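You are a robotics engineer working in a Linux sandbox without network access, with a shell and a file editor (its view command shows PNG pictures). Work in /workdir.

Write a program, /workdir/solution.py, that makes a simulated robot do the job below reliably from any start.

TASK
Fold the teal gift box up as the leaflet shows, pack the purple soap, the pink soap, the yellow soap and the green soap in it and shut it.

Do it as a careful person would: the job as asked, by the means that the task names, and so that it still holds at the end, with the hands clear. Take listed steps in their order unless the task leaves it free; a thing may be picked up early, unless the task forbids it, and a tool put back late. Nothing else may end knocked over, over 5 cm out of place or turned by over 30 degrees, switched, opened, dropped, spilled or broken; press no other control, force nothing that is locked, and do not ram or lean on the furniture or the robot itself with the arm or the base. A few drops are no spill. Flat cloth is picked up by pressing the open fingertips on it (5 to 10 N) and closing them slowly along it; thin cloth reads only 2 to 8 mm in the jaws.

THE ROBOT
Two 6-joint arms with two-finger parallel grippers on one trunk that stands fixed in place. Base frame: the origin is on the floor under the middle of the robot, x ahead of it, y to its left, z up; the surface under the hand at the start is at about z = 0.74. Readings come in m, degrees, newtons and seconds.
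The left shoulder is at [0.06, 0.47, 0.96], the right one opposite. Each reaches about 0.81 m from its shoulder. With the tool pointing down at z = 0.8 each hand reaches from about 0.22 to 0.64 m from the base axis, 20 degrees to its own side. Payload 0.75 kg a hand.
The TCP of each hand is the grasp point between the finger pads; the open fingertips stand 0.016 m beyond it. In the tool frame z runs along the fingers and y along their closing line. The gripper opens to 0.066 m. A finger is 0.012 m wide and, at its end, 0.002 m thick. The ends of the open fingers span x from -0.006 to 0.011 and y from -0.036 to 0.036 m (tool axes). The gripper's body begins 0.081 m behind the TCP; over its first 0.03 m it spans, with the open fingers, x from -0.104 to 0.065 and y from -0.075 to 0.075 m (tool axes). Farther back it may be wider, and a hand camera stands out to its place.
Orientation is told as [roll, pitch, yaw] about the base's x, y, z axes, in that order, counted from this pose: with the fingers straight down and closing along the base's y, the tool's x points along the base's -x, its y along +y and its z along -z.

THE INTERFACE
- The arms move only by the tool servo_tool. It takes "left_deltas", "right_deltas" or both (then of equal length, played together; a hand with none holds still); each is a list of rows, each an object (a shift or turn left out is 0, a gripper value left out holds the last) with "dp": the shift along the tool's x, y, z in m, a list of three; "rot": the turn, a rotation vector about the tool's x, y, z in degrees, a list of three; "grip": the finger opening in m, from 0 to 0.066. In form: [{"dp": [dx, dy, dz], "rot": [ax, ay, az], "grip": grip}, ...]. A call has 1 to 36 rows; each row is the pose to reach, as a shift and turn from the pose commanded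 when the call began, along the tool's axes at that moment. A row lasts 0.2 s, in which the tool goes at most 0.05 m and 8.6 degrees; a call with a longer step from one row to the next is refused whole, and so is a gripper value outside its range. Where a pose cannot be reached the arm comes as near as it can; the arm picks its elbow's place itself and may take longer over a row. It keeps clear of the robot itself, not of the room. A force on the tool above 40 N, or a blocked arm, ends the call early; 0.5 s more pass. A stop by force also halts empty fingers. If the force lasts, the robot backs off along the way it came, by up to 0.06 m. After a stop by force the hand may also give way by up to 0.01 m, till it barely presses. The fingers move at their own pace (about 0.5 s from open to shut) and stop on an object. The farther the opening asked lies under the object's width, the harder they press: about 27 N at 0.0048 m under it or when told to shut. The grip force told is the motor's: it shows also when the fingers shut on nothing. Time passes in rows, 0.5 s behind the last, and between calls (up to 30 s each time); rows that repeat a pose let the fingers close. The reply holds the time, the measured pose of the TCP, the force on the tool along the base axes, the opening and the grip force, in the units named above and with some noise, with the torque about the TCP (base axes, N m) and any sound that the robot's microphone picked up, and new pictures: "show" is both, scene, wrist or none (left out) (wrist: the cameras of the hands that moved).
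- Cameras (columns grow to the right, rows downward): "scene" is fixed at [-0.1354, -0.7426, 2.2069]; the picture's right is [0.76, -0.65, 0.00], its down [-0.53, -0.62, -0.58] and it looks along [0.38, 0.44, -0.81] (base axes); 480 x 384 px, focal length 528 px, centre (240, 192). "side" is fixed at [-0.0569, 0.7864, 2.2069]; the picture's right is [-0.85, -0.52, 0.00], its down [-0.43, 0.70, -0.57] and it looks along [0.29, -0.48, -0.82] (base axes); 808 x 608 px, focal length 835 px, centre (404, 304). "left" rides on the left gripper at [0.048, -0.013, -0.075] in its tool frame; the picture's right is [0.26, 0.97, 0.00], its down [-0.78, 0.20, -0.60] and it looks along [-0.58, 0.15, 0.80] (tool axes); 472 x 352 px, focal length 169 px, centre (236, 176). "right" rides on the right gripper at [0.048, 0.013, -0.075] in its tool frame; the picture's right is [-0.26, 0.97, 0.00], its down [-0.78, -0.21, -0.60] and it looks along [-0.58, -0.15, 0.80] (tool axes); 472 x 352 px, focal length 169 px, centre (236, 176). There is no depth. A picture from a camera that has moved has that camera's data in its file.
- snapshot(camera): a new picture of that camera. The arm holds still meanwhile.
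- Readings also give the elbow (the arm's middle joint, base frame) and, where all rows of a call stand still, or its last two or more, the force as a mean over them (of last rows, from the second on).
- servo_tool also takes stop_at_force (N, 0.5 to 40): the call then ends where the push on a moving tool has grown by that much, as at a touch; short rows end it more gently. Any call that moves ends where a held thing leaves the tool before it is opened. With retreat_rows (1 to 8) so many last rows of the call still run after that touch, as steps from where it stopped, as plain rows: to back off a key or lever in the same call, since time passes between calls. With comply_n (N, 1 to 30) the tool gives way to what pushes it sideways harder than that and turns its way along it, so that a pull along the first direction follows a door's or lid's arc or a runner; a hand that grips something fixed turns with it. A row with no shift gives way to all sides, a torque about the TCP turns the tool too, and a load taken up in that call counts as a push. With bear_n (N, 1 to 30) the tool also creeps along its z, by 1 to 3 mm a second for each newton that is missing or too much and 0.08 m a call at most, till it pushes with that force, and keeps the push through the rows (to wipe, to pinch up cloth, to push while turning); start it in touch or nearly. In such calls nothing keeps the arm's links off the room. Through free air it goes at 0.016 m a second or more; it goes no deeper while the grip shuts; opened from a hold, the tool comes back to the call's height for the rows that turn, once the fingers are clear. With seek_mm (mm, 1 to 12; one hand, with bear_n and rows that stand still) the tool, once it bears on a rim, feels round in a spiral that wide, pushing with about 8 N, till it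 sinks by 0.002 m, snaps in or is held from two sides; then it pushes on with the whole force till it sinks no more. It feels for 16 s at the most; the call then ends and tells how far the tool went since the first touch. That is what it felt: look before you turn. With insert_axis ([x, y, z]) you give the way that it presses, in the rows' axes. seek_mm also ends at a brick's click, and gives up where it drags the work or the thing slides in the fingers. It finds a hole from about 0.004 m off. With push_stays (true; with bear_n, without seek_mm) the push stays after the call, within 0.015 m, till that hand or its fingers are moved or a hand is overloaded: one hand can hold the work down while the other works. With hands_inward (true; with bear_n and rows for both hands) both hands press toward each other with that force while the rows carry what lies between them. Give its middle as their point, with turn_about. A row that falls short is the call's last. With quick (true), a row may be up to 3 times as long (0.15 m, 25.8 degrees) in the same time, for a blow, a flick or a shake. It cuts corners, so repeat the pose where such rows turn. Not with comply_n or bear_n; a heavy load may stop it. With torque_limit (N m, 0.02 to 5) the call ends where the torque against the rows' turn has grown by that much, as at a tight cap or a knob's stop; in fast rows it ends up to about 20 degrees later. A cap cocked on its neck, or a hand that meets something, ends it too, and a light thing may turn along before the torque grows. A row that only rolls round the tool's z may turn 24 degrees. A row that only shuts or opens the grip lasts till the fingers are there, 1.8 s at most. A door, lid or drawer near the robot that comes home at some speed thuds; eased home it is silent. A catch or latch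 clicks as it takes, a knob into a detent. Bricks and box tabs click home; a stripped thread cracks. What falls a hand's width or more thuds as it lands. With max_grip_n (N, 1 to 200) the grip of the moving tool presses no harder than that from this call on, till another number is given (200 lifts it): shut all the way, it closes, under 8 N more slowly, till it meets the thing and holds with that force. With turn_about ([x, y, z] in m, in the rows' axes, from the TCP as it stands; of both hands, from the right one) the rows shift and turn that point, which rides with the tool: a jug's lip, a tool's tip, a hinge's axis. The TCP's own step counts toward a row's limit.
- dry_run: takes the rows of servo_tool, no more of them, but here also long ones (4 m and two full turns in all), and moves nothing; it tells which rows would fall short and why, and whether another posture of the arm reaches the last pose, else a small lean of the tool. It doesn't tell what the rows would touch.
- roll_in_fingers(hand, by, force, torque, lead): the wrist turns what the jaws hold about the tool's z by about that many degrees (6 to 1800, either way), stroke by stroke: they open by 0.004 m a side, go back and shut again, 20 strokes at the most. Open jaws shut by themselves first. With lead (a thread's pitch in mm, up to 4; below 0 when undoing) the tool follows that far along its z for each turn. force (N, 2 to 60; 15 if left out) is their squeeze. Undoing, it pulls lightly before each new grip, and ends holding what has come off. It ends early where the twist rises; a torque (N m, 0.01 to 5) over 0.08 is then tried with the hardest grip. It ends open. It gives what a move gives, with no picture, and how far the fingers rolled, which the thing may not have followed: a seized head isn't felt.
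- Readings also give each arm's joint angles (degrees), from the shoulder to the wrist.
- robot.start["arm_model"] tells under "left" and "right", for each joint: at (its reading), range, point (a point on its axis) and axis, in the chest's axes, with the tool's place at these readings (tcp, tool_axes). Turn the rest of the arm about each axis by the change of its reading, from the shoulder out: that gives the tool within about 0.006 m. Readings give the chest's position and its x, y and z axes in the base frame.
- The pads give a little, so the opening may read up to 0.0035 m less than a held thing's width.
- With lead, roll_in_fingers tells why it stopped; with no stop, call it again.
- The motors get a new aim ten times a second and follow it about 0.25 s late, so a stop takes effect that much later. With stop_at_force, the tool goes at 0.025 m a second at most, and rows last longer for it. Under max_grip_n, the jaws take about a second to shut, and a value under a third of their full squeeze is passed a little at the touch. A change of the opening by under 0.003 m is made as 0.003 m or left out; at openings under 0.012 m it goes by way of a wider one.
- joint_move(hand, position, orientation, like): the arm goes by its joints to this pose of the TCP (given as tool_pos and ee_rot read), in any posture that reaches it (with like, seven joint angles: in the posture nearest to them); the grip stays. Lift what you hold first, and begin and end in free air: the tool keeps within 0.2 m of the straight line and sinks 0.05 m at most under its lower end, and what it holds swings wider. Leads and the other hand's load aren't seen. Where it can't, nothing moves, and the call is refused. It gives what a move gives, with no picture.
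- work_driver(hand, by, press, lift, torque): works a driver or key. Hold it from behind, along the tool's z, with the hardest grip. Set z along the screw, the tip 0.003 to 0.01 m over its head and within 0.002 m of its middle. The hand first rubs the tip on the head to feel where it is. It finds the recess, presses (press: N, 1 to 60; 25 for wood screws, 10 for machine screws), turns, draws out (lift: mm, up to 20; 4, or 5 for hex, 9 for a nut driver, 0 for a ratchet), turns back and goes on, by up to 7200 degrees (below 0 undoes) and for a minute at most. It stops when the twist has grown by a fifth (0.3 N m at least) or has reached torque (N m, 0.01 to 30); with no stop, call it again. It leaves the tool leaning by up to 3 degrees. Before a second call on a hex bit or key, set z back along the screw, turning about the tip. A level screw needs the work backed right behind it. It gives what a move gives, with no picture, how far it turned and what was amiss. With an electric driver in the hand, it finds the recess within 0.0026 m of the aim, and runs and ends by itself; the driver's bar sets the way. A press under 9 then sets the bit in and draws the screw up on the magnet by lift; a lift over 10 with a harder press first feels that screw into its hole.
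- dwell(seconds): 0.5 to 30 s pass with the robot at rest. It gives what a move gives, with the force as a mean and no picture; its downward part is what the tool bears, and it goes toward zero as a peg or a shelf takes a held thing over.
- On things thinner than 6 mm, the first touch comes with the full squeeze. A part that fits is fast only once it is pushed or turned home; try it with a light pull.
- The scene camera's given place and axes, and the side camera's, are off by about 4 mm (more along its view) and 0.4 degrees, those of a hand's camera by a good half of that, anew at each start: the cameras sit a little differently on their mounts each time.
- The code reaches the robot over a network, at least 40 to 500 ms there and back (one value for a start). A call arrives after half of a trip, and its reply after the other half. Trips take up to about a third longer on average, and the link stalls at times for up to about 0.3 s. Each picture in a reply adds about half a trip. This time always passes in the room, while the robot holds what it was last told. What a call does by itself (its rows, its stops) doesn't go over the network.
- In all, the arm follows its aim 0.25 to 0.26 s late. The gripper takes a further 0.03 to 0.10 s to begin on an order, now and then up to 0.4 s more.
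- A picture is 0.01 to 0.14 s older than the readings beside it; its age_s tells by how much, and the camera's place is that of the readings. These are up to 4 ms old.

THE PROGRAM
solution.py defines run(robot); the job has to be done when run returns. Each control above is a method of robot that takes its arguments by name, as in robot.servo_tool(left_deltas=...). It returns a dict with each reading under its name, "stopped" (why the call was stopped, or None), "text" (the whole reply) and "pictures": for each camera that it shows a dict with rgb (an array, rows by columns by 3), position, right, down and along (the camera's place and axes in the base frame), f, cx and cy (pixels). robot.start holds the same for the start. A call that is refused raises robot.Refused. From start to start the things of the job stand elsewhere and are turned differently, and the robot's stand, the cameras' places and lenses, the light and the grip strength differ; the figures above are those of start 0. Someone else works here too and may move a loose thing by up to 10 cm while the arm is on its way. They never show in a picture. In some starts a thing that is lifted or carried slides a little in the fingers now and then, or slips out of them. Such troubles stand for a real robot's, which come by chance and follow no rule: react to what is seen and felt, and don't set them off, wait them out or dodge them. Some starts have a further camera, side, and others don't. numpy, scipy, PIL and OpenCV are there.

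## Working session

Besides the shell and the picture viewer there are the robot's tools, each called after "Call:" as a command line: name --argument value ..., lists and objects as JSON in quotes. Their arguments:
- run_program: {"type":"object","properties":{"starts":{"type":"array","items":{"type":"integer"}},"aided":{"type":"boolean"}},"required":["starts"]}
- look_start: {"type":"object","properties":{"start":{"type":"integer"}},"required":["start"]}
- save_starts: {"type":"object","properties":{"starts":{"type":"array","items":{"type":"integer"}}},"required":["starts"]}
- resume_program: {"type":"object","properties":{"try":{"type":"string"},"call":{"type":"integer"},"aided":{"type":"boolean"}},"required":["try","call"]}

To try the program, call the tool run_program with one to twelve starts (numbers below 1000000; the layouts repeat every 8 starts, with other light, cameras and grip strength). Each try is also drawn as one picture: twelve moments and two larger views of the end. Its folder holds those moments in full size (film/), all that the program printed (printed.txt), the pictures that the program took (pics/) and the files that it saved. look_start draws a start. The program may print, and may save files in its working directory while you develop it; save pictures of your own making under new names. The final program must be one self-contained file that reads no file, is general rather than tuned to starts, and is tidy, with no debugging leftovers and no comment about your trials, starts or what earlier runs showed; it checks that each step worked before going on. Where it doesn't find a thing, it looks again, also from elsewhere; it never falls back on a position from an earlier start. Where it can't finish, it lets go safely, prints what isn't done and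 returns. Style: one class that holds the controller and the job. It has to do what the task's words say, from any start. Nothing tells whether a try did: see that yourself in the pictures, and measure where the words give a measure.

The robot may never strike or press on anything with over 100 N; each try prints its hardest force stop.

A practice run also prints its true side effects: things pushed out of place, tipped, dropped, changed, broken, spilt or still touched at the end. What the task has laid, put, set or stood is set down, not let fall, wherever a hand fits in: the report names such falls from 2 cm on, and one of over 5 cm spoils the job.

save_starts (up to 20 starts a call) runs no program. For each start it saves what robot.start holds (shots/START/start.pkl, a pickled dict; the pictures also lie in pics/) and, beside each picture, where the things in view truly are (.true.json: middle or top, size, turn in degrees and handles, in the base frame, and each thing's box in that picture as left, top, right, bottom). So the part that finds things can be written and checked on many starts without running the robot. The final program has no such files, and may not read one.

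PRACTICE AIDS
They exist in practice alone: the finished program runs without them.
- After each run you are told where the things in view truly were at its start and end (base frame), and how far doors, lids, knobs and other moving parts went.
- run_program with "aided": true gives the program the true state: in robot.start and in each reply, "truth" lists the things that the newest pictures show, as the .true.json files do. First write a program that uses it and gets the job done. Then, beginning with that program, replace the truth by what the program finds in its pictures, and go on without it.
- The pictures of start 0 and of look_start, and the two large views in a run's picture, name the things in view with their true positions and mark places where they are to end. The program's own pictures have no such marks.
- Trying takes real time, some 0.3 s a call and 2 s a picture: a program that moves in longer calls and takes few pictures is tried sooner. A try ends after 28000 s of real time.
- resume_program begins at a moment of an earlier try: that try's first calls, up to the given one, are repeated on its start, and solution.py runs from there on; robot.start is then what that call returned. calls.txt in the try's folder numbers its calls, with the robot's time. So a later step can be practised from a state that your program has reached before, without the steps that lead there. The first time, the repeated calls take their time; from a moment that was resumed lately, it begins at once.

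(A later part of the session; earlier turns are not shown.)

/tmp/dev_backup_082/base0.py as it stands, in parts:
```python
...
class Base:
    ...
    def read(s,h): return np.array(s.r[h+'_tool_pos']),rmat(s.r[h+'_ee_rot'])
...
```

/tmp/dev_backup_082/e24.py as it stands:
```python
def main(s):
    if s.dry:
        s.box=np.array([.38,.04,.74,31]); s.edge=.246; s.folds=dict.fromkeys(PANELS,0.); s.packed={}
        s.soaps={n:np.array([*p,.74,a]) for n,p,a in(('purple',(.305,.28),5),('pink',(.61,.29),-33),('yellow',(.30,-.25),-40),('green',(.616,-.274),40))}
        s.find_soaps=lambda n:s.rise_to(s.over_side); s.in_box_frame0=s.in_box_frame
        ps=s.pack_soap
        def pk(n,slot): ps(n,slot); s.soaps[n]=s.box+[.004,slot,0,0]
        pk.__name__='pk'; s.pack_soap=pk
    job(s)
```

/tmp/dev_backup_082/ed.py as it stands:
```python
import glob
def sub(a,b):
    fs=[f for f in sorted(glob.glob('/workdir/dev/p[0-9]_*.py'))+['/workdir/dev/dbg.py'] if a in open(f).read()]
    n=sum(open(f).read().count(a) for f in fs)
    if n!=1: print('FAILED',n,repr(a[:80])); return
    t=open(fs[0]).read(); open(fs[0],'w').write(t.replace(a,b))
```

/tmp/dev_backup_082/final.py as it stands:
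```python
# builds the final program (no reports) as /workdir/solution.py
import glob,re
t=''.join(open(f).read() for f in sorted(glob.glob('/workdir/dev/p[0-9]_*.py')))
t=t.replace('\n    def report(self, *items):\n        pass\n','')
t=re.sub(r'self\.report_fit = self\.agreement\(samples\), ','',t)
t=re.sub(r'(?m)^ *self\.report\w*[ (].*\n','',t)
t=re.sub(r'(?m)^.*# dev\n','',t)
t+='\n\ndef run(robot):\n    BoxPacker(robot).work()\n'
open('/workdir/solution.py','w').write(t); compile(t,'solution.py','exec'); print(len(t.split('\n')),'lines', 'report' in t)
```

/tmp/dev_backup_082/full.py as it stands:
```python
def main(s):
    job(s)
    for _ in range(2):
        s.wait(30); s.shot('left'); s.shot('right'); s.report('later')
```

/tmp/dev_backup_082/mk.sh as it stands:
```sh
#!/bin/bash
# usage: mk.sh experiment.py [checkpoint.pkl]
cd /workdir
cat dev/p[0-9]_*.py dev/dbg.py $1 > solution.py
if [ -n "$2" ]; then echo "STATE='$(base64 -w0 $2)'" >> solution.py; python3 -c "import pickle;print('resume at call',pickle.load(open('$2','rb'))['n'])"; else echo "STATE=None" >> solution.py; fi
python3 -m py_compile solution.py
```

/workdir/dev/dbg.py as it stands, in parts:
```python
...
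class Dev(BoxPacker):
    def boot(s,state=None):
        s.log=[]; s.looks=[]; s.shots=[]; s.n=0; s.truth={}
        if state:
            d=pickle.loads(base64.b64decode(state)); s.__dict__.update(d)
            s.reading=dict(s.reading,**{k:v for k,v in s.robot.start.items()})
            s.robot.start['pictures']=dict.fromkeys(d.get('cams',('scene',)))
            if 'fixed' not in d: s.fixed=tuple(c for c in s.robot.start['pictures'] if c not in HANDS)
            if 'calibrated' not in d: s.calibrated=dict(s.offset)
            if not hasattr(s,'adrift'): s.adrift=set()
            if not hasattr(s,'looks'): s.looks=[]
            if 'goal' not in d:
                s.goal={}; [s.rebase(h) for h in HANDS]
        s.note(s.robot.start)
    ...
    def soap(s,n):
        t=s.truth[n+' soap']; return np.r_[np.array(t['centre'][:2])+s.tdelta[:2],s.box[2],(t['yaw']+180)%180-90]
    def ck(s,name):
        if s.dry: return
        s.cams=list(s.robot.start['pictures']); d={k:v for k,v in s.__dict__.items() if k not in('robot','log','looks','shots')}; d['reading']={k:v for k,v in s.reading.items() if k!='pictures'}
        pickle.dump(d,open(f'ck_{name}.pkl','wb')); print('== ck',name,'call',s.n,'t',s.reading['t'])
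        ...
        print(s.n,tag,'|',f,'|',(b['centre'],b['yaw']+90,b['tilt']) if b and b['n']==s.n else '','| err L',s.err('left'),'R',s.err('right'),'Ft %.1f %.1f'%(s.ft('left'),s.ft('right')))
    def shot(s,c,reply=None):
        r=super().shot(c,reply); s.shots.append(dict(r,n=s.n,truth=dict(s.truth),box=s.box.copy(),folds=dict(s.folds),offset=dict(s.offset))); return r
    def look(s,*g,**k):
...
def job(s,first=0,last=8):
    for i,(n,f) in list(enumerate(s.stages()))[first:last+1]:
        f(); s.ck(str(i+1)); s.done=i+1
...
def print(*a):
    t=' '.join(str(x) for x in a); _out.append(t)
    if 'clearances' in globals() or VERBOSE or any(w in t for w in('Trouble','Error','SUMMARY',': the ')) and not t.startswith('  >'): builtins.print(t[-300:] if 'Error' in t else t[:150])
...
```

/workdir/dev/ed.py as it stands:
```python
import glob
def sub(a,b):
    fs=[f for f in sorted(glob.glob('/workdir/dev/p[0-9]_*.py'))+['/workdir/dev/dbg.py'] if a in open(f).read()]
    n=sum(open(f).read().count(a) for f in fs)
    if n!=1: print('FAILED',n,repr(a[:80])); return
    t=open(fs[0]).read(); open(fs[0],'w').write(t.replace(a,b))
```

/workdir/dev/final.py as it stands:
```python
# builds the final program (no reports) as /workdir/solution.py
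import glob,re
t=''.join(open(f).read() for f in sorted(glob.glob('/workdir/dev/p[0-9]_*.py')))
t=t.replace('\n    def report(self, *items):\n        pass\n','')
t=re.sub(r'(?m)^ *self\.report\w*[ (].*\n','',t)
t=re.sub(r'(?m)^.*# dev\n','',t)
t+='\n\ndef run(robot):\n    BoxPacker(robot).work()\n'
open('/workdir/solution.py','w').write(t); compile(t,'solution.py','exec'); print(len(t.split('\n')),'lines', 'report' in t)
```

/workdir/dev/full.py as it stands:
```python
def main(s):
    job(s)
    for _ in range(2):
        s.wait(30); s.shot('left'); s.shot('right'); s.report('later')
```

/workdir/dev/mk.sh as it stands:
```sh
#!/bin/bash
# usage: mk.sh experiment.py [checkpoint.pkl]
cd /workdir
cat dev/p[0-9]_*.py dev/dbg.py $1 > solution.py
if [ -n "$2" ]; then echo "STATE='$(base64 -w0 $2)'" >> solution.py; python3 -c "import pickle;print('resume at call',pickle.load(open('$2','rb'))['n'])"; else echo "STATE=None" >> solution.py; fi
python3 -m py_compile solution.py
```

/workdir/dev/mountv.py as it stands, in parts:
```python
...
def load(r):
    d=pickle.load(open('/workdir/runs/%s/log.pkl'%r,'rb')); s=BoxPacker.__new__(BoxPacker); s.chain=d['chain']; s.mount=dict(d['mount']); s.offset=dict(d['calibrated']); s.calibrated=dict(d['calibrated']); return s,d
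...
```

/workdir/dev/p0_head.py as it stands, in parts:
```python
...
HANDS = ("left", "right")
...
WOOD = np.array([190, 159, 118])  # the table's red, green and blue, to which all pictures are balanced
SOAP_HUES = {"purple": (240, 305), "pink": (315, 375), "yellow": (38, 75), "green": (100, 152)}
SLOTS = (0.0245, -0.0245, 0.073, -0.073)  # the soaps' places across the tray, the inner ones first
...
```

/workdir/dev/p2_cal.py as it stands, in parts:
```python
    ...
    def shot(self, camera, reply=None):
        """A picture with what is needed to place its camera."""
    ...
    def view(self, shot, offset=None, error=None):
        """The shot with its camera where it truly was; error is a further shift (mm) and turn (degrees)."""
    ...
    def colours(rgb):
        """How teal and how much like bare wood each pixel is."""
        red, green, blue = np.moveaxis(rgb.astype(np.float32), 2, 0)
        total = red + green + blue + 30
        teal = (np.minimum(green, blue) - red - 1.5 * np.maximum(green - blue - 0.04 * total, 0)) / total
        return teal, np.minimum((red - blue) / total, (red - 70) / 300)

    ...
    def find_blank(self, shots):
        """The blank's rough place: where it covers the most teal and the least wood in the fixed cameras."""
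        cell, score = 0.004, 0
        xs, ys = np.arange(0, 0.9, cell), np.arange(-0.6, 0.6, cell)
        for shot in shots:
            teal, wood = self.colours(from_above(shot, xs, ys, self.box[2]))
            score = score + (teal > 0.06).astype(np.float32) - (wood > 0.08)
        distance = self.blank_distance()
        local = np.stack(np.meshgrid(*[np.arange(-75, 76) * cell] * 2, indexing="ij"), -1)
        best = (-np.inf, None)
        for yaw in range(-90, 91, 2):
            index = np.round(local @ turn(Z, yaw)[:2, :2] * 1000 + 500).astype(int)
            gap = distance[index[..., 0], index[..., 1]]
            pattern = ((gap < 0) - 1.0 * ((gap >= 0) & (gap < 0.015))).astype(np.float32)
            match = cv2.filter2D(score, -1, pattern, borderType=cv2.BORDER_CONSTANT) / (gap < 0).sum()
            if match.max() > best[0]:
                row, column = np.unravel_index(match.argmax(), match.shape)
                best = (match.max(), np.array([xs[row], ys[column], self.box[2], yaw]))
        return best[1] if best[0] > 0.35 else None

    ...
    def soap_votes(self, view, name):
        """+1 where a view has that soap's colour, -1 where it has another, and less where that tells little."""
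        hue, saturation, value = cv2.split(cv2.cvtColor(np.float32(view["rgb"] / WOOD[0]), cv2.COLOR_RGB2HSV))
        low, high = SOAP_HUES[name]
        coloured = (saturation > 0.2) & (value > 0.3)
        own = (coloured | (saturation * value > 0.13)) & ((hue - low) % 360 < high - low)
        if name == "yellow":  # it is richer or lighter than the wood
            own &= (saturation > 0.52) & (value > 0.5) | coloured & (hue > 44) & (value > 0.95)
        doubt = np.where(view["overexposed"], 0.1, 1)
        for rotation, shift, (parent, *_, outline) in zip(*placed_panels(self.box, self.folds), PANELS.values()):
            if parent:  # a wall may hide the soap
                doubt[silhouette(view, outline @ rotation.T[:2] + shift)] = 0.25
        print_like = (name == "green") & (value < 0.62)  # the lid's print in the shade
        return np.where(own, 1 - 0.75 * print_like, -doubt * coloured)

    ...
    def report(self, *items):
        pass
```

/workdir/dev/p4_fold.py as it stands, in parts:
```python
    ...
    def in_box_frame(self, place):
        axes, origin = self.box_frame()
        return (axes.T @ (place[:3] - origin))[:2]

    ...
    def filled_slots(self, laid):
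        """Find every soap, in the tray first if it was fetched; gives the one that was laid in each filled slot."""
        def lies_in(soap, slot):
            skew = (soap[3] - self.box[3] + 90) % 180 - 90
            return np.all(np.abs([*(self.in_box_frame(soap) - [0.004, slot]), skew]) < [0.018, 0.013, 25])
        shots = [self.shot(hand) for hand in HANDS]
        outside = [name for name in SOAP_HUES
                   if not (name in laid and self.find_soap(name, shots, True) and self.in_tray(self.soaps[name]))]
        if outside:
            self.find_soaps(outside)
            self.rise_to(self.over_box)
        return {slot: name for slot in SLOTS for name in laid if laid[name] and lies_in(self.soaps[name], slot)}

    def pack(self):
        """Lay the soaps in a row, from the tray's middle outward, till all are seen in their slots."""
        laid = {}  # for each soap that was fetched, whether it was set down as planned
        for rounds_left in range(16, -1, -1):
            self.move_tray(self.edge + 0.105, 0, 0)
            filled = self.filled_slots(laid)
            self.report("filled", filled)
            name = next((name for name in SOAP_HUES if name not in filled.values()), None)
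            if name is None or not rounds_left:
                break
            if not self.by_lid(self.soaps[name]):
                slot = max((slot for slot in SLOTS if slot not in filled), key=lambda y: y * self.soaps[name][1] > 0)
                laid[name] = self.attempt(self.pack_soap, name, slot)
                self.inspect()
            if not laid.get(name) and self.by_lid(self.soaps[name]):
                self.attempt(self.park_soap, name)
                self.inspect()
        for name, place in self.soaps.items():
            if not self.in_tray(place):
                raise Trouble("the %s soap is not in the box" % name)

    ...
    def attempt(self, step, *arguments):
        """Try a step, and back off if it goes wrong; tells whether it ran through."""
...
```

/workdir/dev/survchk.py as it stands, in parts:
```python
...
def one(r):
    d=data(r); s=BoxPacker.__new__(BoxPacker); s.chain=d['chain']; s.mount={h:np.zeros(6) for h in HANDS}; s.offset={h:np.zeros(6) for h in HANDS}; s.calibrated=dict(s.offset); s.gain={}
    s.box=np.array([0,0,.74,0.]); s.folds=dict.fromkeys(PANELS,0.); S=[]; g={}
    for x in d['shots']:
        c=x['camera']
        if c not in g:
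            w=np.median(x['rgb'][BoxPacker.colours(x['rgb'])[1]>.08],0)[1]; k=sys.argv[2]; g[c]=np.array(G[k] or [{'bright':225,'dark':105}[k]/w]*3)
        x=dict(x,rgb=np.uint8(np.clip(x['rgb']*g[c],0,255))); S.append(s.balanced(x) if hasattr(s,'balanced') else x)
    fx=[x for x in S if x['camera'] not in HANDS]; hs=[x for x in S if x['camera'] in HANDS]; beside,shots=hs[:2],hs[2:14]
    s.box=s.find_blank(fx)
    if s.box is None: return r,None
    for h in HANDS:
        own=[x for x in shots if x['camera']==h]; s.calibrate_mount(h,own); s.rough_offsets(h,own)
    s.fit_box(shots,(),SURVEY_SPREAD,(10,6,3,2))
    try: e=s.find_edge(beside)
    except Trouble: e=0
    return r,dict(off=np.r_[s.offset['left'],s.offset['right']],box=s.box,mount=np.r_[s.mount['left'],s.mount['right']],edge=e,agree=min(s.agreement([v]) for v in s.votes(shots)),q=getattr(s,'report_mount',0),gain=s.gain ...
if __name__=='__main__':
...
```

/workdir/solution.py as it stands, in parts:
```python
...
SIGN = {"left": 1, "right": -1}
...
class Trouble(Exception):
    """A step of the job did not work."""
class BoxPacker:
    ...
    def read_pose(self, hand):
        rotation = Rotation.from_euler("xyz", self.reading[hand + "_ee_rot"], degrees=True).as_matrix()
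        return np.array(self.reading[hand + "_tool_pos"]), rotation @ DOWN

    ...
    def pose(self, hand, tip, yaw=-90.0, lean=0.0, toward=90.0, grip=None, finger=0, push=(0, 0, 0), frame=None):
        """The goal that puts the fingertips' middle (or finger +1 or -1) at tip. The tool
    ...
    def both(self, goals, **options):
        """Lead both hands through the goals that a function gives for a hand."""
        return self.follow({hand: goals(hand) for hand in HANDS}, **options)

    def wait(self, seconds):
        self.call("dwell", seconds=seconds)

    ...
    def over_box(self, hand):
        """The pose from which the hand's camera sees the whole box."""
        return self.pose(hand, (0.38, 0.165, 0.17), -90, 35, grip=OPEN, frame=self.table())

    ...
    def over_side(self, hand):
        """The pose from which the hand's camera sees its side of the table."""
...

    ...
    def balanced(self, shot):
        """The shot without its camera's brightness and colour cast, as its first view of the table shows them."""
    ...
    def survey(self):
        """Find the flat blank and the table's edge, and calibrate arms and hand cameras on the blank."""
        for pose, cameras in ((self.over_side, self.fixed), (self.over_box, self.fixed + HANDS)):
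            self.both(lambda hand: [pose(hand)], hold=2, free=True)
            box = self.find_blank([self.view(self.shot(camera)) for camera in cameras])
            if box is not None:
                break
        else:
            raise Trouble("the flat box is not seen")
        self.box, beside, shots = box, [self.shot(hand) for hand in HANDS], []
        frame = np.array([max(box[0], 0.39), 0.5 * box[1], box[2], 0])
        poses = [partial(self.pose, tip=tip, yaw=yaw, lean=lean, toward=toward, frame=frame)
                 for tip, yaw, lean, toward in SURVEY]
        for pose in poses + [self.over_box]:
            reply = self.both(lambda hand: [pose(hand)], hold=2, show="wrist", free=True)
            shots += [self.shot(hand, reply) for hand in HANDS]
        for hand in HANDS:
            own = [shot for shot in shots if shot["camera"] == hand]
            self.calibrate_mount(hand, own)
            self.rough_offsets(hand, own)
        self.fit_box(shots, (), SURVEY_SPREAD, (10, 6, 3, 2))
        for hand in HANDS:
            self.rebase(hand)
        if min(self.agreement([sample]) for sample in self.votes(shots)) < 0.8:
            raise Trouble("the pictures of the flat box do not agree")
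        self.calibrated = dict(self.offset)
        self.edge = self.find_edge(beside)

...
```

View /tmp/v.png

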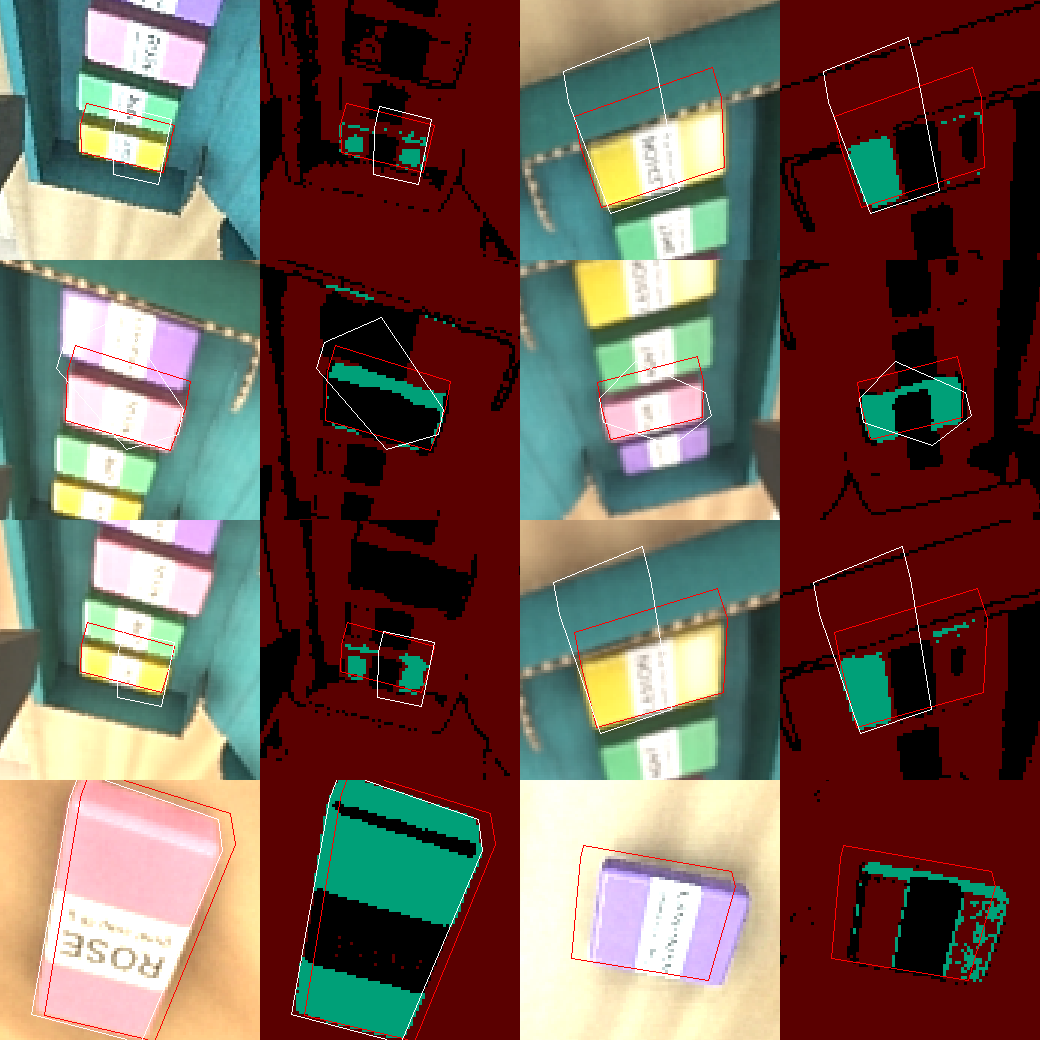

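```bash
cd /workdir/dev; python3 - <<'E'
from ed import sub
sub('''        if name == "yellow":  # it is richer or lighter than the wood
            own &= (saturation > 0.52) & (value > 0.5) | coloured & (hue > 44) & (value > 0.95)
        doubt = np.where(view["overexposed"], 0.1, 1)
''','''        if name == "yellow":  # it is richer or lighter than the wood
            rich = view["rgb"][..., 2] < 0.6 * view["rgb"][..., 1]
            own &= rich & (value > 0.5) | coloured & (hue > 44) & (value > 0.95)
        doubt = np.ones_like(value)
''')
sub('''        print_like = ''','''        doubt[view["overexposed"]] = 0.1
        print_like = ''')
sub('"yellow": (38, 75)','"yellow": (33, 75)')
sub('''        def lies_in(soap, slot):
            skew = (soap[3] - self.box[3] + 90) % 180 - 90
            return np.all(np.abs([*(self.in_box_frame(soap) - [0.004, slot]), skew]) < [0.018, 0.013, 25])
        shots = [self.shot(hand) for hand in HANDS]
''','''        shots, filled = [self.shot(hand) for hand in HANDS], {}
''')
sub('''        return {slot: name for slot in SLOTS for name in laid if laid[name] and lies_in(self.soaps[name], slot)}
''','''        for name in set(laid) - set(outside):
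            x, y = self.in_box_frame(self.soaps[name])
            slot = SLOTS[np.argmin(np.abs(y - SLOTS))]
            skew = (self.soaps[name][3] - self.box[3] + 90) % 180 - 90
            if np.all(np.abs([x - 0.004, y - slot, skew]) < laid[name] * np.array([0.018, 0.013, 25])):
                filled[slot] = name
        return filled
''')
sub('''        laid = {}  # for each soap that was fetched, whether it was set down as planned''','''        laid = {}  # for each soap that was fetched, how often running it was set down as planned''')
sub('''                laid[name] = self.attempt(self.pack_soap, name, slot)
''','''                laid[name] = laid.get(name, 0) + 1 if self.attempt(self.pack_soap, name, slot) else 0
''')
E
sed -n '/def filled_slots/,/# ---- the job/p' p4_fold.py; for g in "" 210 235; do echo "=== $g"; G=$g python3 soapchk.py id side,close,box,pack yellow | grep -E 'bad|^    |^box' ; done
```

```text
    def filled_slots(self, laid):
        """Find every soap, in the tray first if it was fetched; gives the one that was laid in each filled slot."""
        shots, filled = [self.shot(hand) for hand in HANDS], {}
        outside = [name for name in SOAP_HUES
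                   if not (name in laid and self.find_soap(name, shots, True) and self.in_tray(self.soaps[name]))]
        if outside:
            self.find_soaps(outside)
            self.rise_to(self.over_box)
        for name in set(laid) - set(outside):
            x, y = self.in_box_frame(self.soaps[name])
            slot = SLOTS[np.argmin(np.abs(y - SLOTS))]
            skew = (self.soaps[name][3] - self.box[3] + 90) % 180 - 90
            if np.all(np.abs([x - 0.004, y - slot, skew]) < laid[name] * np.array([0.018, 0.013, 25])):
                filled[slot] = name
        return filled

    def pack(self):
        """Lay the soaps in a row, from the tray's middle outward, till all are seen in their slots."""
        laid = {}  # for each soap that was fetched, how often running it was set down as planned
        for rounds_left in range(16, -1, -1):
            self.move_tray(self.edge + 0.105, 0, 0)
            filled = self.filled_slots(laid)
            self.report("filled", filled)
            name = next((name for name in SOAP_HUES if name not in filled.values()), None)
            if name is None or not rounds_left:
                break
            if not self.by_lid(self.soaps[name]):
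                slot = max((slot for slot in SLOTS if slot not in filled), key=lambda y: y * self.soaps[name][1] > 0)
                laid[name] = laid.get(name, 0) + 1 if self.attempt(self.pack_soap, name, slot) else 0
                self.inspect()
            if not laid.get(name) and self.by_lid(self.soaps[name]):
                self.attempt(self.park_soap, name)
                self.inspect()
        for name, place in self.soaps.items():
            if not self.in_tray(place):
                raise Trouble("the %s soap is not in the box" % name)

    # ---- the job ----
=== 
side bad 1
side bad: shares of wrong fits [] of right [0.39 0.41 0.42 0.44 0.46 0.5 ]
    side 097_start42 14 yellow 0.49 [ -8. -24.  25.] true [  0.3   -0.19 -40.  ]
close bad 1
close bad: shares of wrong fits [0.] of right [0.51 0.63 0.65 0.69 0.7  0.7 ]
    close 097_start39 500 yellow 0.00 MISSED true [ 0.37 -0.28 -5.  ]
box 115 false 0 truly in the way 0 caught 0
box bad: shares of wrong fits [] of right [0.18 0.3  0.37 0.42 0.45 0.52]
pack bad 0
pack bad: shares of wrong fits [] of right [0.3  0.31 0.33 0.35 0.36 0.4 ]
=== 210
side bad 0
side bad: shares of wrong fits [] of right [0.3  0.3  0.31 0.33 0.33 0.37]
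close bad 1
close bad: shares of wrong fits [0.] of right [0.51 0.64 0.64 0.67 0.68 0.68]
    close 097_start39 500 yellow 0.00 MISSED true [ 0.37 -0.28 -5.  ]
box 115 false 0 truly in the way 0 caught 0
box bad: shares of wrong fits [0.04 0.24] of right [0.1  0.35 0.37 0.39 0.4  0.43]
pack bad 5
pack bad: shares of wrong fits [0.   0.08] of right [0.21 0.21 0.25 0.28 0.3  0.31]
    pack 080_start16 417 yellow 0.46 [ 2. -9. 13.] true [ 0.35 -0.07 -1.  ]
    pack 080_start9 434 yellow 0.25 [ 6. -7. 70.] true [ 0.35 -0.08 -1.  ]
    pack 082_start21 455 yellow 0.30 [-1. -7. 43.] true [ 0.35 -0.08  2.  ]
    pack 086_start32 409 yellow 0.21 [ 13.  -8. -85.] true [ 0.35 -0.08  0.  ]
    pack 090_start34 440 yellow 0.21 [ 12.  -7. -90.] true [ 0.35 -0.08  1.  ]
=== 235
side bad 4
side bad: shares of wrong fits [0.22] of right [0.26 0.26 0.27 0.28 0.3  0.31]
    side 082_start18 14 yellow 0.26 [ -6. -16.  19.] true [  0.3   -0.19 -40.  ]
    side 086_start32 25 yellow 0.30 [ 7. 18. 89.] true [ 0.39 -0.28 22.  ]
    side 090_start34 14 yellow 0.29 [ -5. -22.  22.] true [  0.3   -0.19 -40.  ]
    side 097_start42 14 yellow 0.22 MISSED true [  0.3   -0.19 -40.  ]
close bad 1
close bad: shares of wrong fits [0.] of right [0.49 0.6  0.63 0.65 0.66 0.68]
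    close 097_start39 500 yellow 0.00 MISSED true [ 0.37 -0.28 -5.  ]
box 115 false 0 truly in the way 0 caught 0
box bad: shares of wrong fits [0.07] of right [0.32 0.32 0.32 0.35 0.35 0.36]
pack bad 7
pack bad: shares of wrong fits [0.06 0.06 0.06 0.06 0.08] of right [0.17 0.2  0.21 0.23 0.27 0.28]
    pack 080_start10 401 yellow 0.34 [ 2. -7. 10.] true [ 0.35 -0.07  0.  ]
    pack 080_start10 416 yellow 0.42 [ 2. -8. 14.] true [ 0.35 -0.07  0.  ]
    pack 080_start9 419 yellow 0.21 [14. -8. 88.] true [ 0.35 -0.08 -1.  ]
    pack 080_start9 434 yellow 0.21 [ 9. -8. 76.] true [ 0.35 -0.08 -1.  ]
    pack 082_start21 455 yellow 0.27 [ 0. -7. 49.] true [ 0.35 -0.08  2.  ]
    pack 090_start34 440 yellow 0.20 [ 12.  -7. -90.] true [ 0.35 -0.08  1.  ]
    pack 097_start44 447 yellow 0.17 [ 1. -3. 59.] true [ 0.35 -0.02  1.  ]
```

```bash
cd /workdir; cat > dev/fmax.py <<'E'
import pickle,sys,glob,numpy as np
for run in sys.argv[1:]:
  for f in sorted(glob.glob('/workdir/runs/%s*/log.pkl'%run)):
    L=pickle.load(open(f,'rb'))['log']; o=[]
    for h in('left','right'):
        F=[(np.linalg.norm(l['r'][h+'_contact_force']),l['n']) for l in L if h+'_contact_force' in l['r']]
        o.append('%s med %.0f top '%(h[0],np.median([x for x,_ in F]))+' '.join('%d@%d'%x for x in sorted(F)[::-1][:7]))
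    print(f.split('/')[3],' | '.join(o))
E
python3 dev/fmax.py 097 090 086 082; cat runs/096_start44/printed.txt; grep -n -i -E 'stop' runs/096_start44/calls.txt | head; head -5 runs/096_start44/calls.txt | cut -c1-200
```

```text
097_start39 l med 9 top 36@259 36@260 31@258 24@305 24@310 24@309 23@308 | r med 8 top 33@246 31@247 30@248 30@245 29@244 29@249 28@253
097_start42 l med 9 top 34@274 33@275 29@272 28@273 26@247 26@97 26@99 | r med 10 top 35@261 32@262 31@81 31@63 30@64 29@264 29@66
097_start44 l med 10 top 35@223 34@224 29@222 24@192 21@221 21@191 20@34 | r med 10 top 32@210 31@208 31@211 30@212 30@209 29@216 29@213
090_start34 l med 10 top 35@231 35@230 25@74 24@76 24@77 24@79 23@229 | r med 9 top 36@218 33@219 32@220 30@221 30@228 29@222 29@224
090_start37 l med 9 top 34@232 32@233 29@231 27@230 23@304 22@283 22@278 | r med 9 top 32@219 31@221 30@220 30@229 29@222 29@225 28@226
086_start32 l med 11 top 32@443 32@230 31@229 27@441 26@302 25@202 25@303 | r med 10 top 32@218 31@217 30@223 29@219 29@222 29@224 29@228
082_start17 l med 11 top 35@270 33@271 27@269 24@437 23@374 22@268 21@385 | r med 10 top 34@257 32@258 31@271 31@263 31@259 31@267 31@268
082_start18 l med 10 top 32@257 31@258 23@341 23@344 23@230 23@342 22@83 | r med 10 top 34@245 32@246 31@247 30@244 29@251 29@250 28@252
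082_start19 l med 11 top 34@250 33@249 30@247 28@246 27@248 23@219 22@353 | r med 11 top 32@235 30@236 30@237 29@234 27@238 27@240 26@239
082_start20 l med 10 top 34@247 33@248 30@246 30@245 26@216 25@244 22@215 | r med 11 top 32@233 32@234 31@232 30@235 29@236 28@239 28@240
082_start21 l med 10 top 34@255 33@256 27@254 23@340 22@343 22@341 22@314 | r med 11 top 32@243 30@244 30@242 29@241 28@245 27@246 26@247
082_start22 l med 10 top 31@249 31@248 25@303 24@304 24@307 24@305 24@306 | r med 11 top 34@236 33@237 32@238 31@239 31@235 30@240 30@242
082_start23 l med 10 top 35@262 34@263 30@260 30@261 29@259 29@234 22@119 | r med 10 top 35@248 30@249 30@250 30@247 28@246 28@251 28@258
082_start24 l med 10 top 32@264 31@265 28@234 27@263 25@318 25@321 24@322 | r med 11 top 34@252 33@253 32@255 32@254 30@250 30@256 30@249
raise front: the arm was stopped in row 3 (right hand): the force on the tool passed its limit at 40 N (the readings are from after the stop); the commanded pose is now the measured one
pack soap: the arm was stopped in row 1 (right hand): the force on the tool passed its limit at 40 N (the readings are from after the stop); the commanded pose is now the measured one
pack soap: the right hand holds 0.0 mm
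The box is folded, packed and shut.
1 4.6 s servo_tool
2 5.0 s snapshot
3 5.6 s snapshot
4 6.6 s snapshot
5 7.2 s snapshot
```

```bash
cd /workdir; python3 - <<'E'
t=open('dev/dbg.py').read()
t=t.replace("s.shots.append(dict(r,n=s.n,","s.shots.append(dict(r,rgb=s.raw_rgb,overexposed=None,n=s.n,")
t=t.replace("    def shot(s,c,reply=None):","    def balanced(s,x):\n        s.raw_rgb=x['rgb']; return super().balanced(x)\n    def shot(s,c,reply=None):")
t=t.replace("            if not hasattr(s,'adrift')","            if not hasattr(s,'gain'): s.gain=dict.fromkeys(('left','right','scene','side'),1.0)\n            if not hasattr(s,'adrift')")
t=t.replace("if k not in('robot','log','looks','shots')","if k not in('robot','log','looks','shots','raw_rgb')")
open('dev/dbg.py','w').write(t)
E
cat dev/e24.py; dev/mk.sh dev/e24.py runs/004_start5/ck_cal.pkl; python3 dev/dry.py 2>&1 | tail -15; python3 dev/survchk.py <(python3 dev/final.py >/dev/null; cat solution.py) id 2>&1 | tail -5
```

```text
def main(s):
    if s.dry:
        s.box=np.array([.38,.04,.74,31]); s.edge=.246; s.folds=dict.fromkeys(PANELS,0.)
        s.soaps={n:np.array([*p,.74,a]) for n,p,a in(('purple',(.305,.28),5),('pink',(.62,.19),45),('yellow',(.30,-.25),-40),('green',(.616,-.274),40))}
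        s.find_soaps=lambda n:s.rise_to(s.over_side)
        ps=s.pack_soap; la=s.lay_aside
        def pk(n,slot):
            ps(n,slot); s.soaps[n]=s.box+[.004,slot,0,0]; print('packed',n,slot)
            if n=='yellow': s.soaps['green']=np.array([.6,-.14,.74,-30])
        def lay(n,h,at):
            la(n,h,at); s.soaps[n]=np.r_[(s.goal[h][0]+s.goal[h][1]@TIP)[:2],.74,0]; print('laid',n,s.soaps[n],s.box)
        pk.__name__='pk'; s.pack_soap=pk; s.lay_aside=lay
    job(s)
resume at call 8
  !! call 246 both rise_to {'left finger/top': 8}
  !! call 251 take_tray move_tray {'left body/left wing': 1}
  !! call 260 take_soap pack_soap {'left j6': 19}
packed purple 0.0245
packed pink 0.073
packed yellow -0.0245
  !! call 317 lay_aside lay {'right j6': 21}
  !! call 318 set_down lay_aside {'right j6': 19}
laid green [ 0.556 -0.22   0.74   0.   ] [0.351 0.095 0.74  0.   ]
packed green -0.073
  !! call 358 shut_lid attempt {'right body/tuck': 9}
  !! call 359 steer shut_lid {'right body/tuck': 2}
  !! call 360 steer shut_lid {'right body/lid': 1}
  !! call 379 both rise_to {'right finger/lid': 7}
dry: calls 381 time 1116
rms [0.04, 0.06, 0.07, 0.04, 0.04, 0.04, 0.04, 0.06, 0.06, 0.05, 0.02, 0.07, 0.3, 0.36, 0.23, 0.36]
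```

```bash
cd /workdir; python3 dev/final.py; awk 'length>120' solution.py; grep -c report solution.py; cat > dev/startchk.py <<'E'
import pickle,glob
exec(open('/workdir/solution.py').read()); np.set_printoptions(precision=2,suppress=True,linewidth=200)
class R:
    Refused=KeyError
P=[]
for f in sorted(glob.glob('/workdir/shots/*/start.pkl')):
    r=R(); r.start=pickle.load(open(f,'rb')); s=BoxPacker(r); T={}
    s.play=lambda tr,**k:T.update(tr)
    try: s.both(lambda h:[s.over_side(h)])
    except Trouble as t: print(f,t); continue
    for h in HANDS: P.append([*(s.read_pose(h)[0]*[1,SIGN[h],1]),*r.start[h+'_ee_rot'],r.start[h+'_gripper_width'],len(T[h]),min(j[0][2] for j in T[h]),len(r.start['pictures'])])
P=np.array(P); print(len(P)); print(P.min(0)); print(P.max(0)); print(np.percentile(P,[5,50,95],0))
E
python3 dev/startchk.py
```

```text
1596 lines False
0
192
[ 0.26  0.06  0.94 -0.9   0.3  -0.3   0.07 17.   62.53  4.  ]
[ 0.44  0.76  1.08  0.8   0.9   0.4   0.07 18.   97.65  4.  ]
[[ 0.27  0.09  0.97 -0.8   0.4  -0.2   0.07 17.   70.47  4.  ]
 [ 0.33  0.14  1.01  0.5   0.6  -0.1   0.07 17.   81.95  4.  ]
 [ 0.4   0.22  1.07  0.8   0.7   0.3   0.07 17.   89.21  4.  ]]
```

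```bash
cd /workdir; cp solution.py dev/final_098.py; sed "s/    fx=\[x for x in S if x\['camera'\] not in HANDS\]/    fx=[x for x in S if x['camera']=='scene']/" dev/survchk.py > /tmp/survchk_scene.py; python3 /tmp/survchk_scene.py dev/final_098.py id; dev/mk.sh dev/full.py
```

```text
097_start39 NO BLANK
rms [0.04, 0.06, 0.07, 0.04, 0.04, 0.04, 0.04, 0.07, 0.07, 0.05, 0.02, 0.08, 0.34, 0.35, 0.21, 0.36]
```

```bash
cd /workdir; cat > /tmp/fb.py <<'E'
import pickle,glob
src=open('/workdir/dev/final_098.py').read().replace("        return best[1] if best[0] > 0.35 else None","        return best")
exec(src); np.set_printoptions(precision=3,suppress=True)
T=[]
for f in sorted(glob.glob('/tmp/surv_*.pkl')):
    d=pickle.load(open(f,'rb')); s=BoxPacker.__new__(BoxPacker); s.gain={}; s.box=np.array([0,0,.74,0.])
    S=[s.balanced(x) for x in d['shots'] if x['camera'] not in HANDS]
    a,b=s.find_blank(S[:1]),s.find_blank(S); print(f[10:-4],S[0]['camera'],'%.2f %.2f'%(a[0],b[0]),a[1]-b[1])
    if 'start39' in f or 'start10' in f: T.append(np.vstack([np.uint8(S[0]['rgb'].clip(0,255)),np.uint8(np.dstack([s.colours(S[0]['rgb'])[1]>.08,s.colours(S[0]['rgb'])[0]>.06,s.colours(S[0]['rgb'])[0]>.03])*200)]))
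cv2.imwrite('/tmp/v.png',np.hstack(T)[...,::-1])
E
python3 /tmp/fb.py
```

```text
080_start10 scene 1.07 1.28 [ 0.    -0.004  0.     0.   ]
080_start11 scene 0.92 1.68 [0. 0. 0. 0.]
080_start12 scene 0.94 1.89 [0. 0. 0. 0.]
080_start13 scene 1.01 1.95 [0.    0.004 0.    0.   ]
080_start14 scene 0.35 0.84 [0. 0. 0. 2.]
080_start15 scene 0.93 1.92 [ 0.    -0.004  0.     0.   ]
080_start16 scene 0.54 1.54 [-0.004  0.     0.     2.   ]
080_start9 scene 1.09 1.96 [ 0.    -0.004  0.     0.   ]
082_start17 scene 0.56 1.48 [ 0.004  0.     0.    -2.   ]
082_start18 scene 0.48 1.56 [-0.004 -0.004  0.     0.   ]
082_start19 scene 0.46 1.52 [ 0.    -0.004  0.     0.   ]
082_start20 scene 1.09 2.08 [0.004 0.    0.    0.   ]
082_start21 scene 0.44 1.15 [ 0.004 -0.008  0.    -2.   ]
082_start22 scene 0.48 1.57 [0. 0. 0. 0.]
082_start23 scene 0.96 2.00 [0.004 0.    0.    0.   ]
082_start24 scene 0.91 1.80 [0.    0.004 0.    2.   ]
086_start32 scene 0.85 1.77 [0.004 0.    0.    0.   ]
090_start34 scene 0.92 1.44 [0. 0. 0. 0.]
090_start37 scene 0.73 1.81 [0.    0.004 0.    0.   ]
097_start39 scene 0.25 0.78 [0.004 0.    0.    0.   ]
097_start42 scene 0.68 1.77 [-0.004  0.004  0.     0.   ]
097_start44 scene 1.04 1.96 [0. 0. 0. 0.]
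```

View /tmp/v.png

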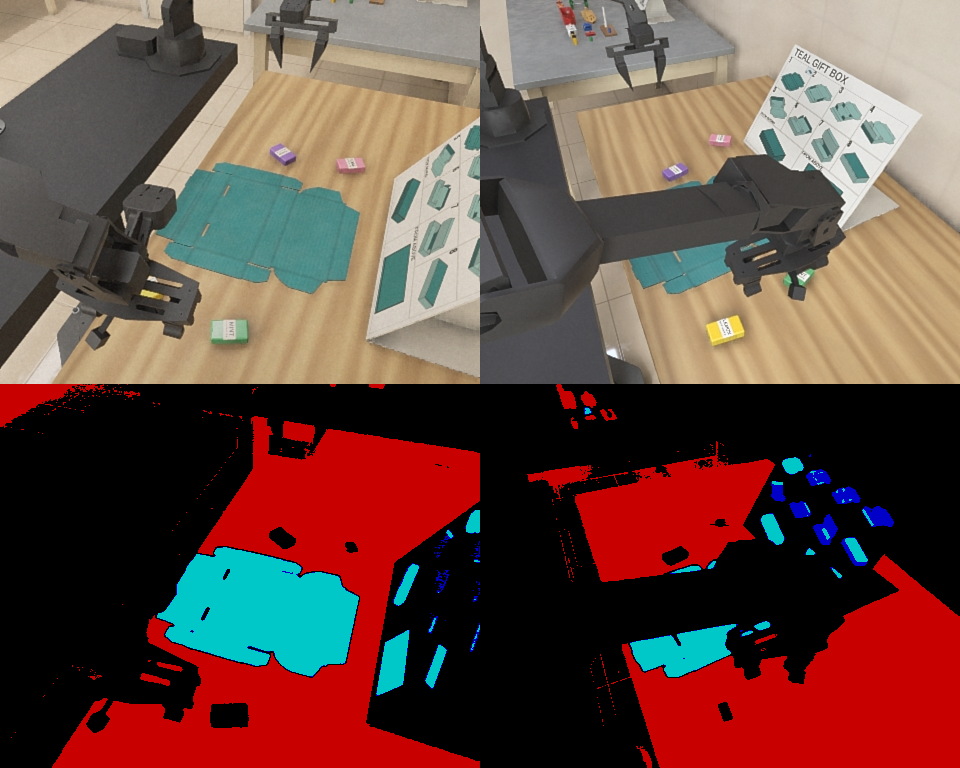

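```bash
cd /workdir; sed "s/    s.box=s.find_blank(fx)/    s.box=s.find_blank([s.view(x) for x in hs[12:14]]); rough=s.box.copy()/; s/q=getattr(s,'report_mount',0)/q=(rough-s.box)*[1000,1000,1000,1]/" dev/survchk.py > /tmp/survchk_h.py; cp dev/final_098.py /tmp/final_h.py; python3 /tmp/survchk_h.py /tmp/final_h.py id v; python3 - <<'E'
import pickle,numpy as np
np.set_printoptions(precision=1,suppress=True,linewidth=200)
A=dict(pickle.load(open('/tmp/sv_final_h_id.pkl','rb'))); B=dict(pickle.load(open('/tmp/sv_final_098_id.pkl','rb')))
print(np.abs([np.r_[A[r]['off']-B[r]['off'],(A[r]['box']-B[r]['box'])*[1000,1000,1000,1]] for r in A if A[r] and B[r]]).max(0))
E
```

```text
080_start16 a0.91 [ 0.  -0.   0.   0.1  0.  -0.   0.   0.   0.  -0.  -0.   0.  -0.3 -0.3  0.1  0. ] [ 0.1 -0.3] [ 0.8  1.4 -1.8  0.8]
082_start24 a0.92 [-0.   0.   0.   0.   0.   0.   0.   0.  -0.1  0.   0.   0.   0.1  0.1  0.   0. ] [-1.3 -0.7] [ 0.4  1.  -1.8  0.8]
086_start32 a0.93 [ 0.   0.1 -0.1 -0.1 -0.1  0.1 -0.  -0.   0.   0.1  0.  -0.1  0.   0.  -0.4 -0.4] [-0.3  5.7] [-3.6 -2.9 -1.4  2.9]
080_start9 a0.95 [-0.  -0.   0.  -0.   0.1 -0.   0.  -0.   0.  -0.   0.   0.  -0.4  0.1  0.  -0.5] [ 4.3 -0.6] [11.4 -2.1 -0.8  1.2]
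082_start17 a0.96 [ 0.   0.  -0.   0.  -0.1  0.  -0.   0.  -0.   0.  -0.  -0.   0.4 -0.1 -0.   0.5] [ 0.4  2.4] [18.5 -5.9 -0.8  1.2]
080_start10 a0.96 [-0.  -0.   0.   0.  -0.  -0.  -0.  -0.   0.   0.  -0.  -0.1 -0.1  0.2  0.1  0.1] [ 2.1 -2.2] [-6.5 10.3 -0.7 -3.4]
082_start18 a0.94 [ 0.   0.1 -0.1 -0.   0.   0.  -0.1 -0.   0.   0.   0.  -0.2  0.5 -0.3 -0.2 -0.1] [-2.4  0.1] [-7.   6.8 -0.3 -3.3]
090_start34 a0.96 [ 0.1  0.  -0.  -0.  -0.   0.   0.   0.  -0.  -0.   0.   0.1 -0.5 -0.1  0.4 -0.2] [-0.3  2.2] [-6.1  2.7 -0.9 -3.3]
097_start42 a0.96 [-0.  -0.   0.   0.   0.  -0.1  0.   0.1 -0.1 -0.1 -0.   0.1  0.1  0.1 -0.1  0.1] [-0.7 -1.7] [-6.6  6.4 -0.4 -3.4]
080_start11 a0.94 [-0.1 -0.   0.1  0.  -0.  -0.1  0.1  0.1 -0.1 -0.  -0.   0.1  0.8  0.8 -0.4  0.2] [-0.3 -0.9] [16.2 -4.2 -0.9  0.8]
082_start19 a0.95 [ 0.1  0.  -0.1 -0.   0.   0.1 -0.1 -0.1  0.1  0.   0.  -0.1 -0.8 -0.8  0.4 -0.2] [-1.  -1.1] [13.7 -6.6 -1.7  0.9]
080_start12 a0.94 [ 0.   0.1  0.  -0.1  0.   0.   0.  -0.1  0.   0.1  0.   0.  -0.2  0.3 -0.1 -0.4] [ 2.5 -3.8] [-9.  10.6  0.9  3.4]
082_start20 a0.96 [-0.   0.   0.   0.  -0.  -0.  -0.   0.  -0.   0.  -0.   0.   0.3  0.   0.   0.1] [ 2.6 -2.8] [-1.5 14.9  0.9  1.3]
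097_start44 a0.94 [ 0.  -0.  -0.   0.   0.   0.   0.   0.   0.  -0.   0.  -0.   0.  -0.2  0.4  0. ] [-1.3  1.4] [-1.2 -5.   0.4  7.3]
080_start13 a0.97 [ 0.   0.1 -0.1  0.   0.   0.   0.   0.   0.  -0.1 -0.   0.  -0.1 -0.1 -0.1 -0.1] [-1.9  0.4] [10.5  1.2 -0.5 -0.8]
082_start21 a0.97 [-0.  -0.   0.  -0.1  0.   0.   0.   0.  -0.1  0.   0.   0.   0.   0.4  0.2  0.3] [ 1.4 -2.5] [10.4  4.7 -0.8 -0.8]
090_start37 a0.97 [ 0.   0.   0.   0.1 -0.  -0.  -0.1 -0.1  0.   0.   0.  -0.2  0.   0.   0.   0. ] [ 0.  -1.5] [18.5 -2.9 -0.5 -0.8]
080_start14 a0.96 [ 0.   0.1 -0.   0.  -0.   0.1 -0.  -0.1  0.1 -0.   0.   0.  -0.4 -0.3  0.3 -0.3] [-0.1  4.2] [ 3.  -1.  -0.8  6. ]
082_start22 a0.95 [-0.  -0.1  0.  -0.   0.  -0.1  0.   0.1 -0.1  0.  -0.  -0.   0.4  0.3 -0.3  0.3] [-1.4  2.3] [ 2.3 -1.5 -0.3  6. ]
080_start15 a0.94 [ 0.  -0.   0.   0.  -0.   0.   0.  -0.1  0.1  0.   0.   0.  -0.3  0.   0.   0. ] [ 0.6  4.8] [ 7.9  5.  -2.1  0.4]
082_start23 a0.93 [ 0.   0.1 -0.1 -0.   0.1 -0.  -0.   0.1 -0.  -0.  -0.   0.   0.4 -0.2  0.   0.7] [-1.6 -3. ] [ 7.1  5.2 -2.1 -1.5]
097_start39 a0.92 [-0.   0.   0.   0.   0.   0.   0.   0.   0.   0.1  0.  -0.1  0.   0.5 -0.6 -0.4] [-3.1 -0.6] [11.5  4.5 -1.5  0.4]
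rms [0.05, 0.05, 0.05, 0.04, 0.03, 0.04, 0.04, 0.06, 0.06, 0.04, 0.02, 0.07, 0.35, 0.32, 0.25, 0.29]
[0.1 0.2 0.2 0.  0.  0.1 0.1 0.1 0.2 0.1 0.  0.1 1.  1.2 0.4 0.1]
```

```bash
cd /workdir/dev; python3 - <<'E'
from ed import sub
sub('''        for pose, cameras in ((self.over_side, self.fixed), (self.over_box, self.fixed + HANDS)):
            self.both(lambda hand: [pose(hand)], hold=2, free=True)
            box = self.find_blank([self.view(self.shot(camera)) for camera in cameras])
            if box is not None:
                break
        else:
            raise Trouble("the flat box is not seen")
        self.box, beside, shots = box, [self.shot(hand) for hand in HANDS], []
''','''        self.both(lambda hand: [self.over_side(hand)], hold=2, free=True)
        box = self.find_blank([self.shot(camera) for camera in self.fixed])
        beside = [self.shot(hand) for hand in HANDS]
        if box is None:
            self.both(lambda hand: [self.over_box(hand)], hold=2, free=True)
            box = self.find_blank([self.view(self.shot(camera)) for camera in self.fixed + HANDS])
        if box is None:
            raise Trouble("the flat box is not seen")
        self.box, shots = box, []
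''')
E
cd ..; python3 dev/final.py; cp solution.py dev/final_098.py; cat > dev/full1.py <<'E'
def main(s):
    s.fixed=('scene',)
    job(s)
    for _ in range(2):
        s.wait(30); s.shot('left'); s.shot('right'); s.report('later')
E
dev/mk.sh dev/full1.py
```

```text
1597 lines False
```

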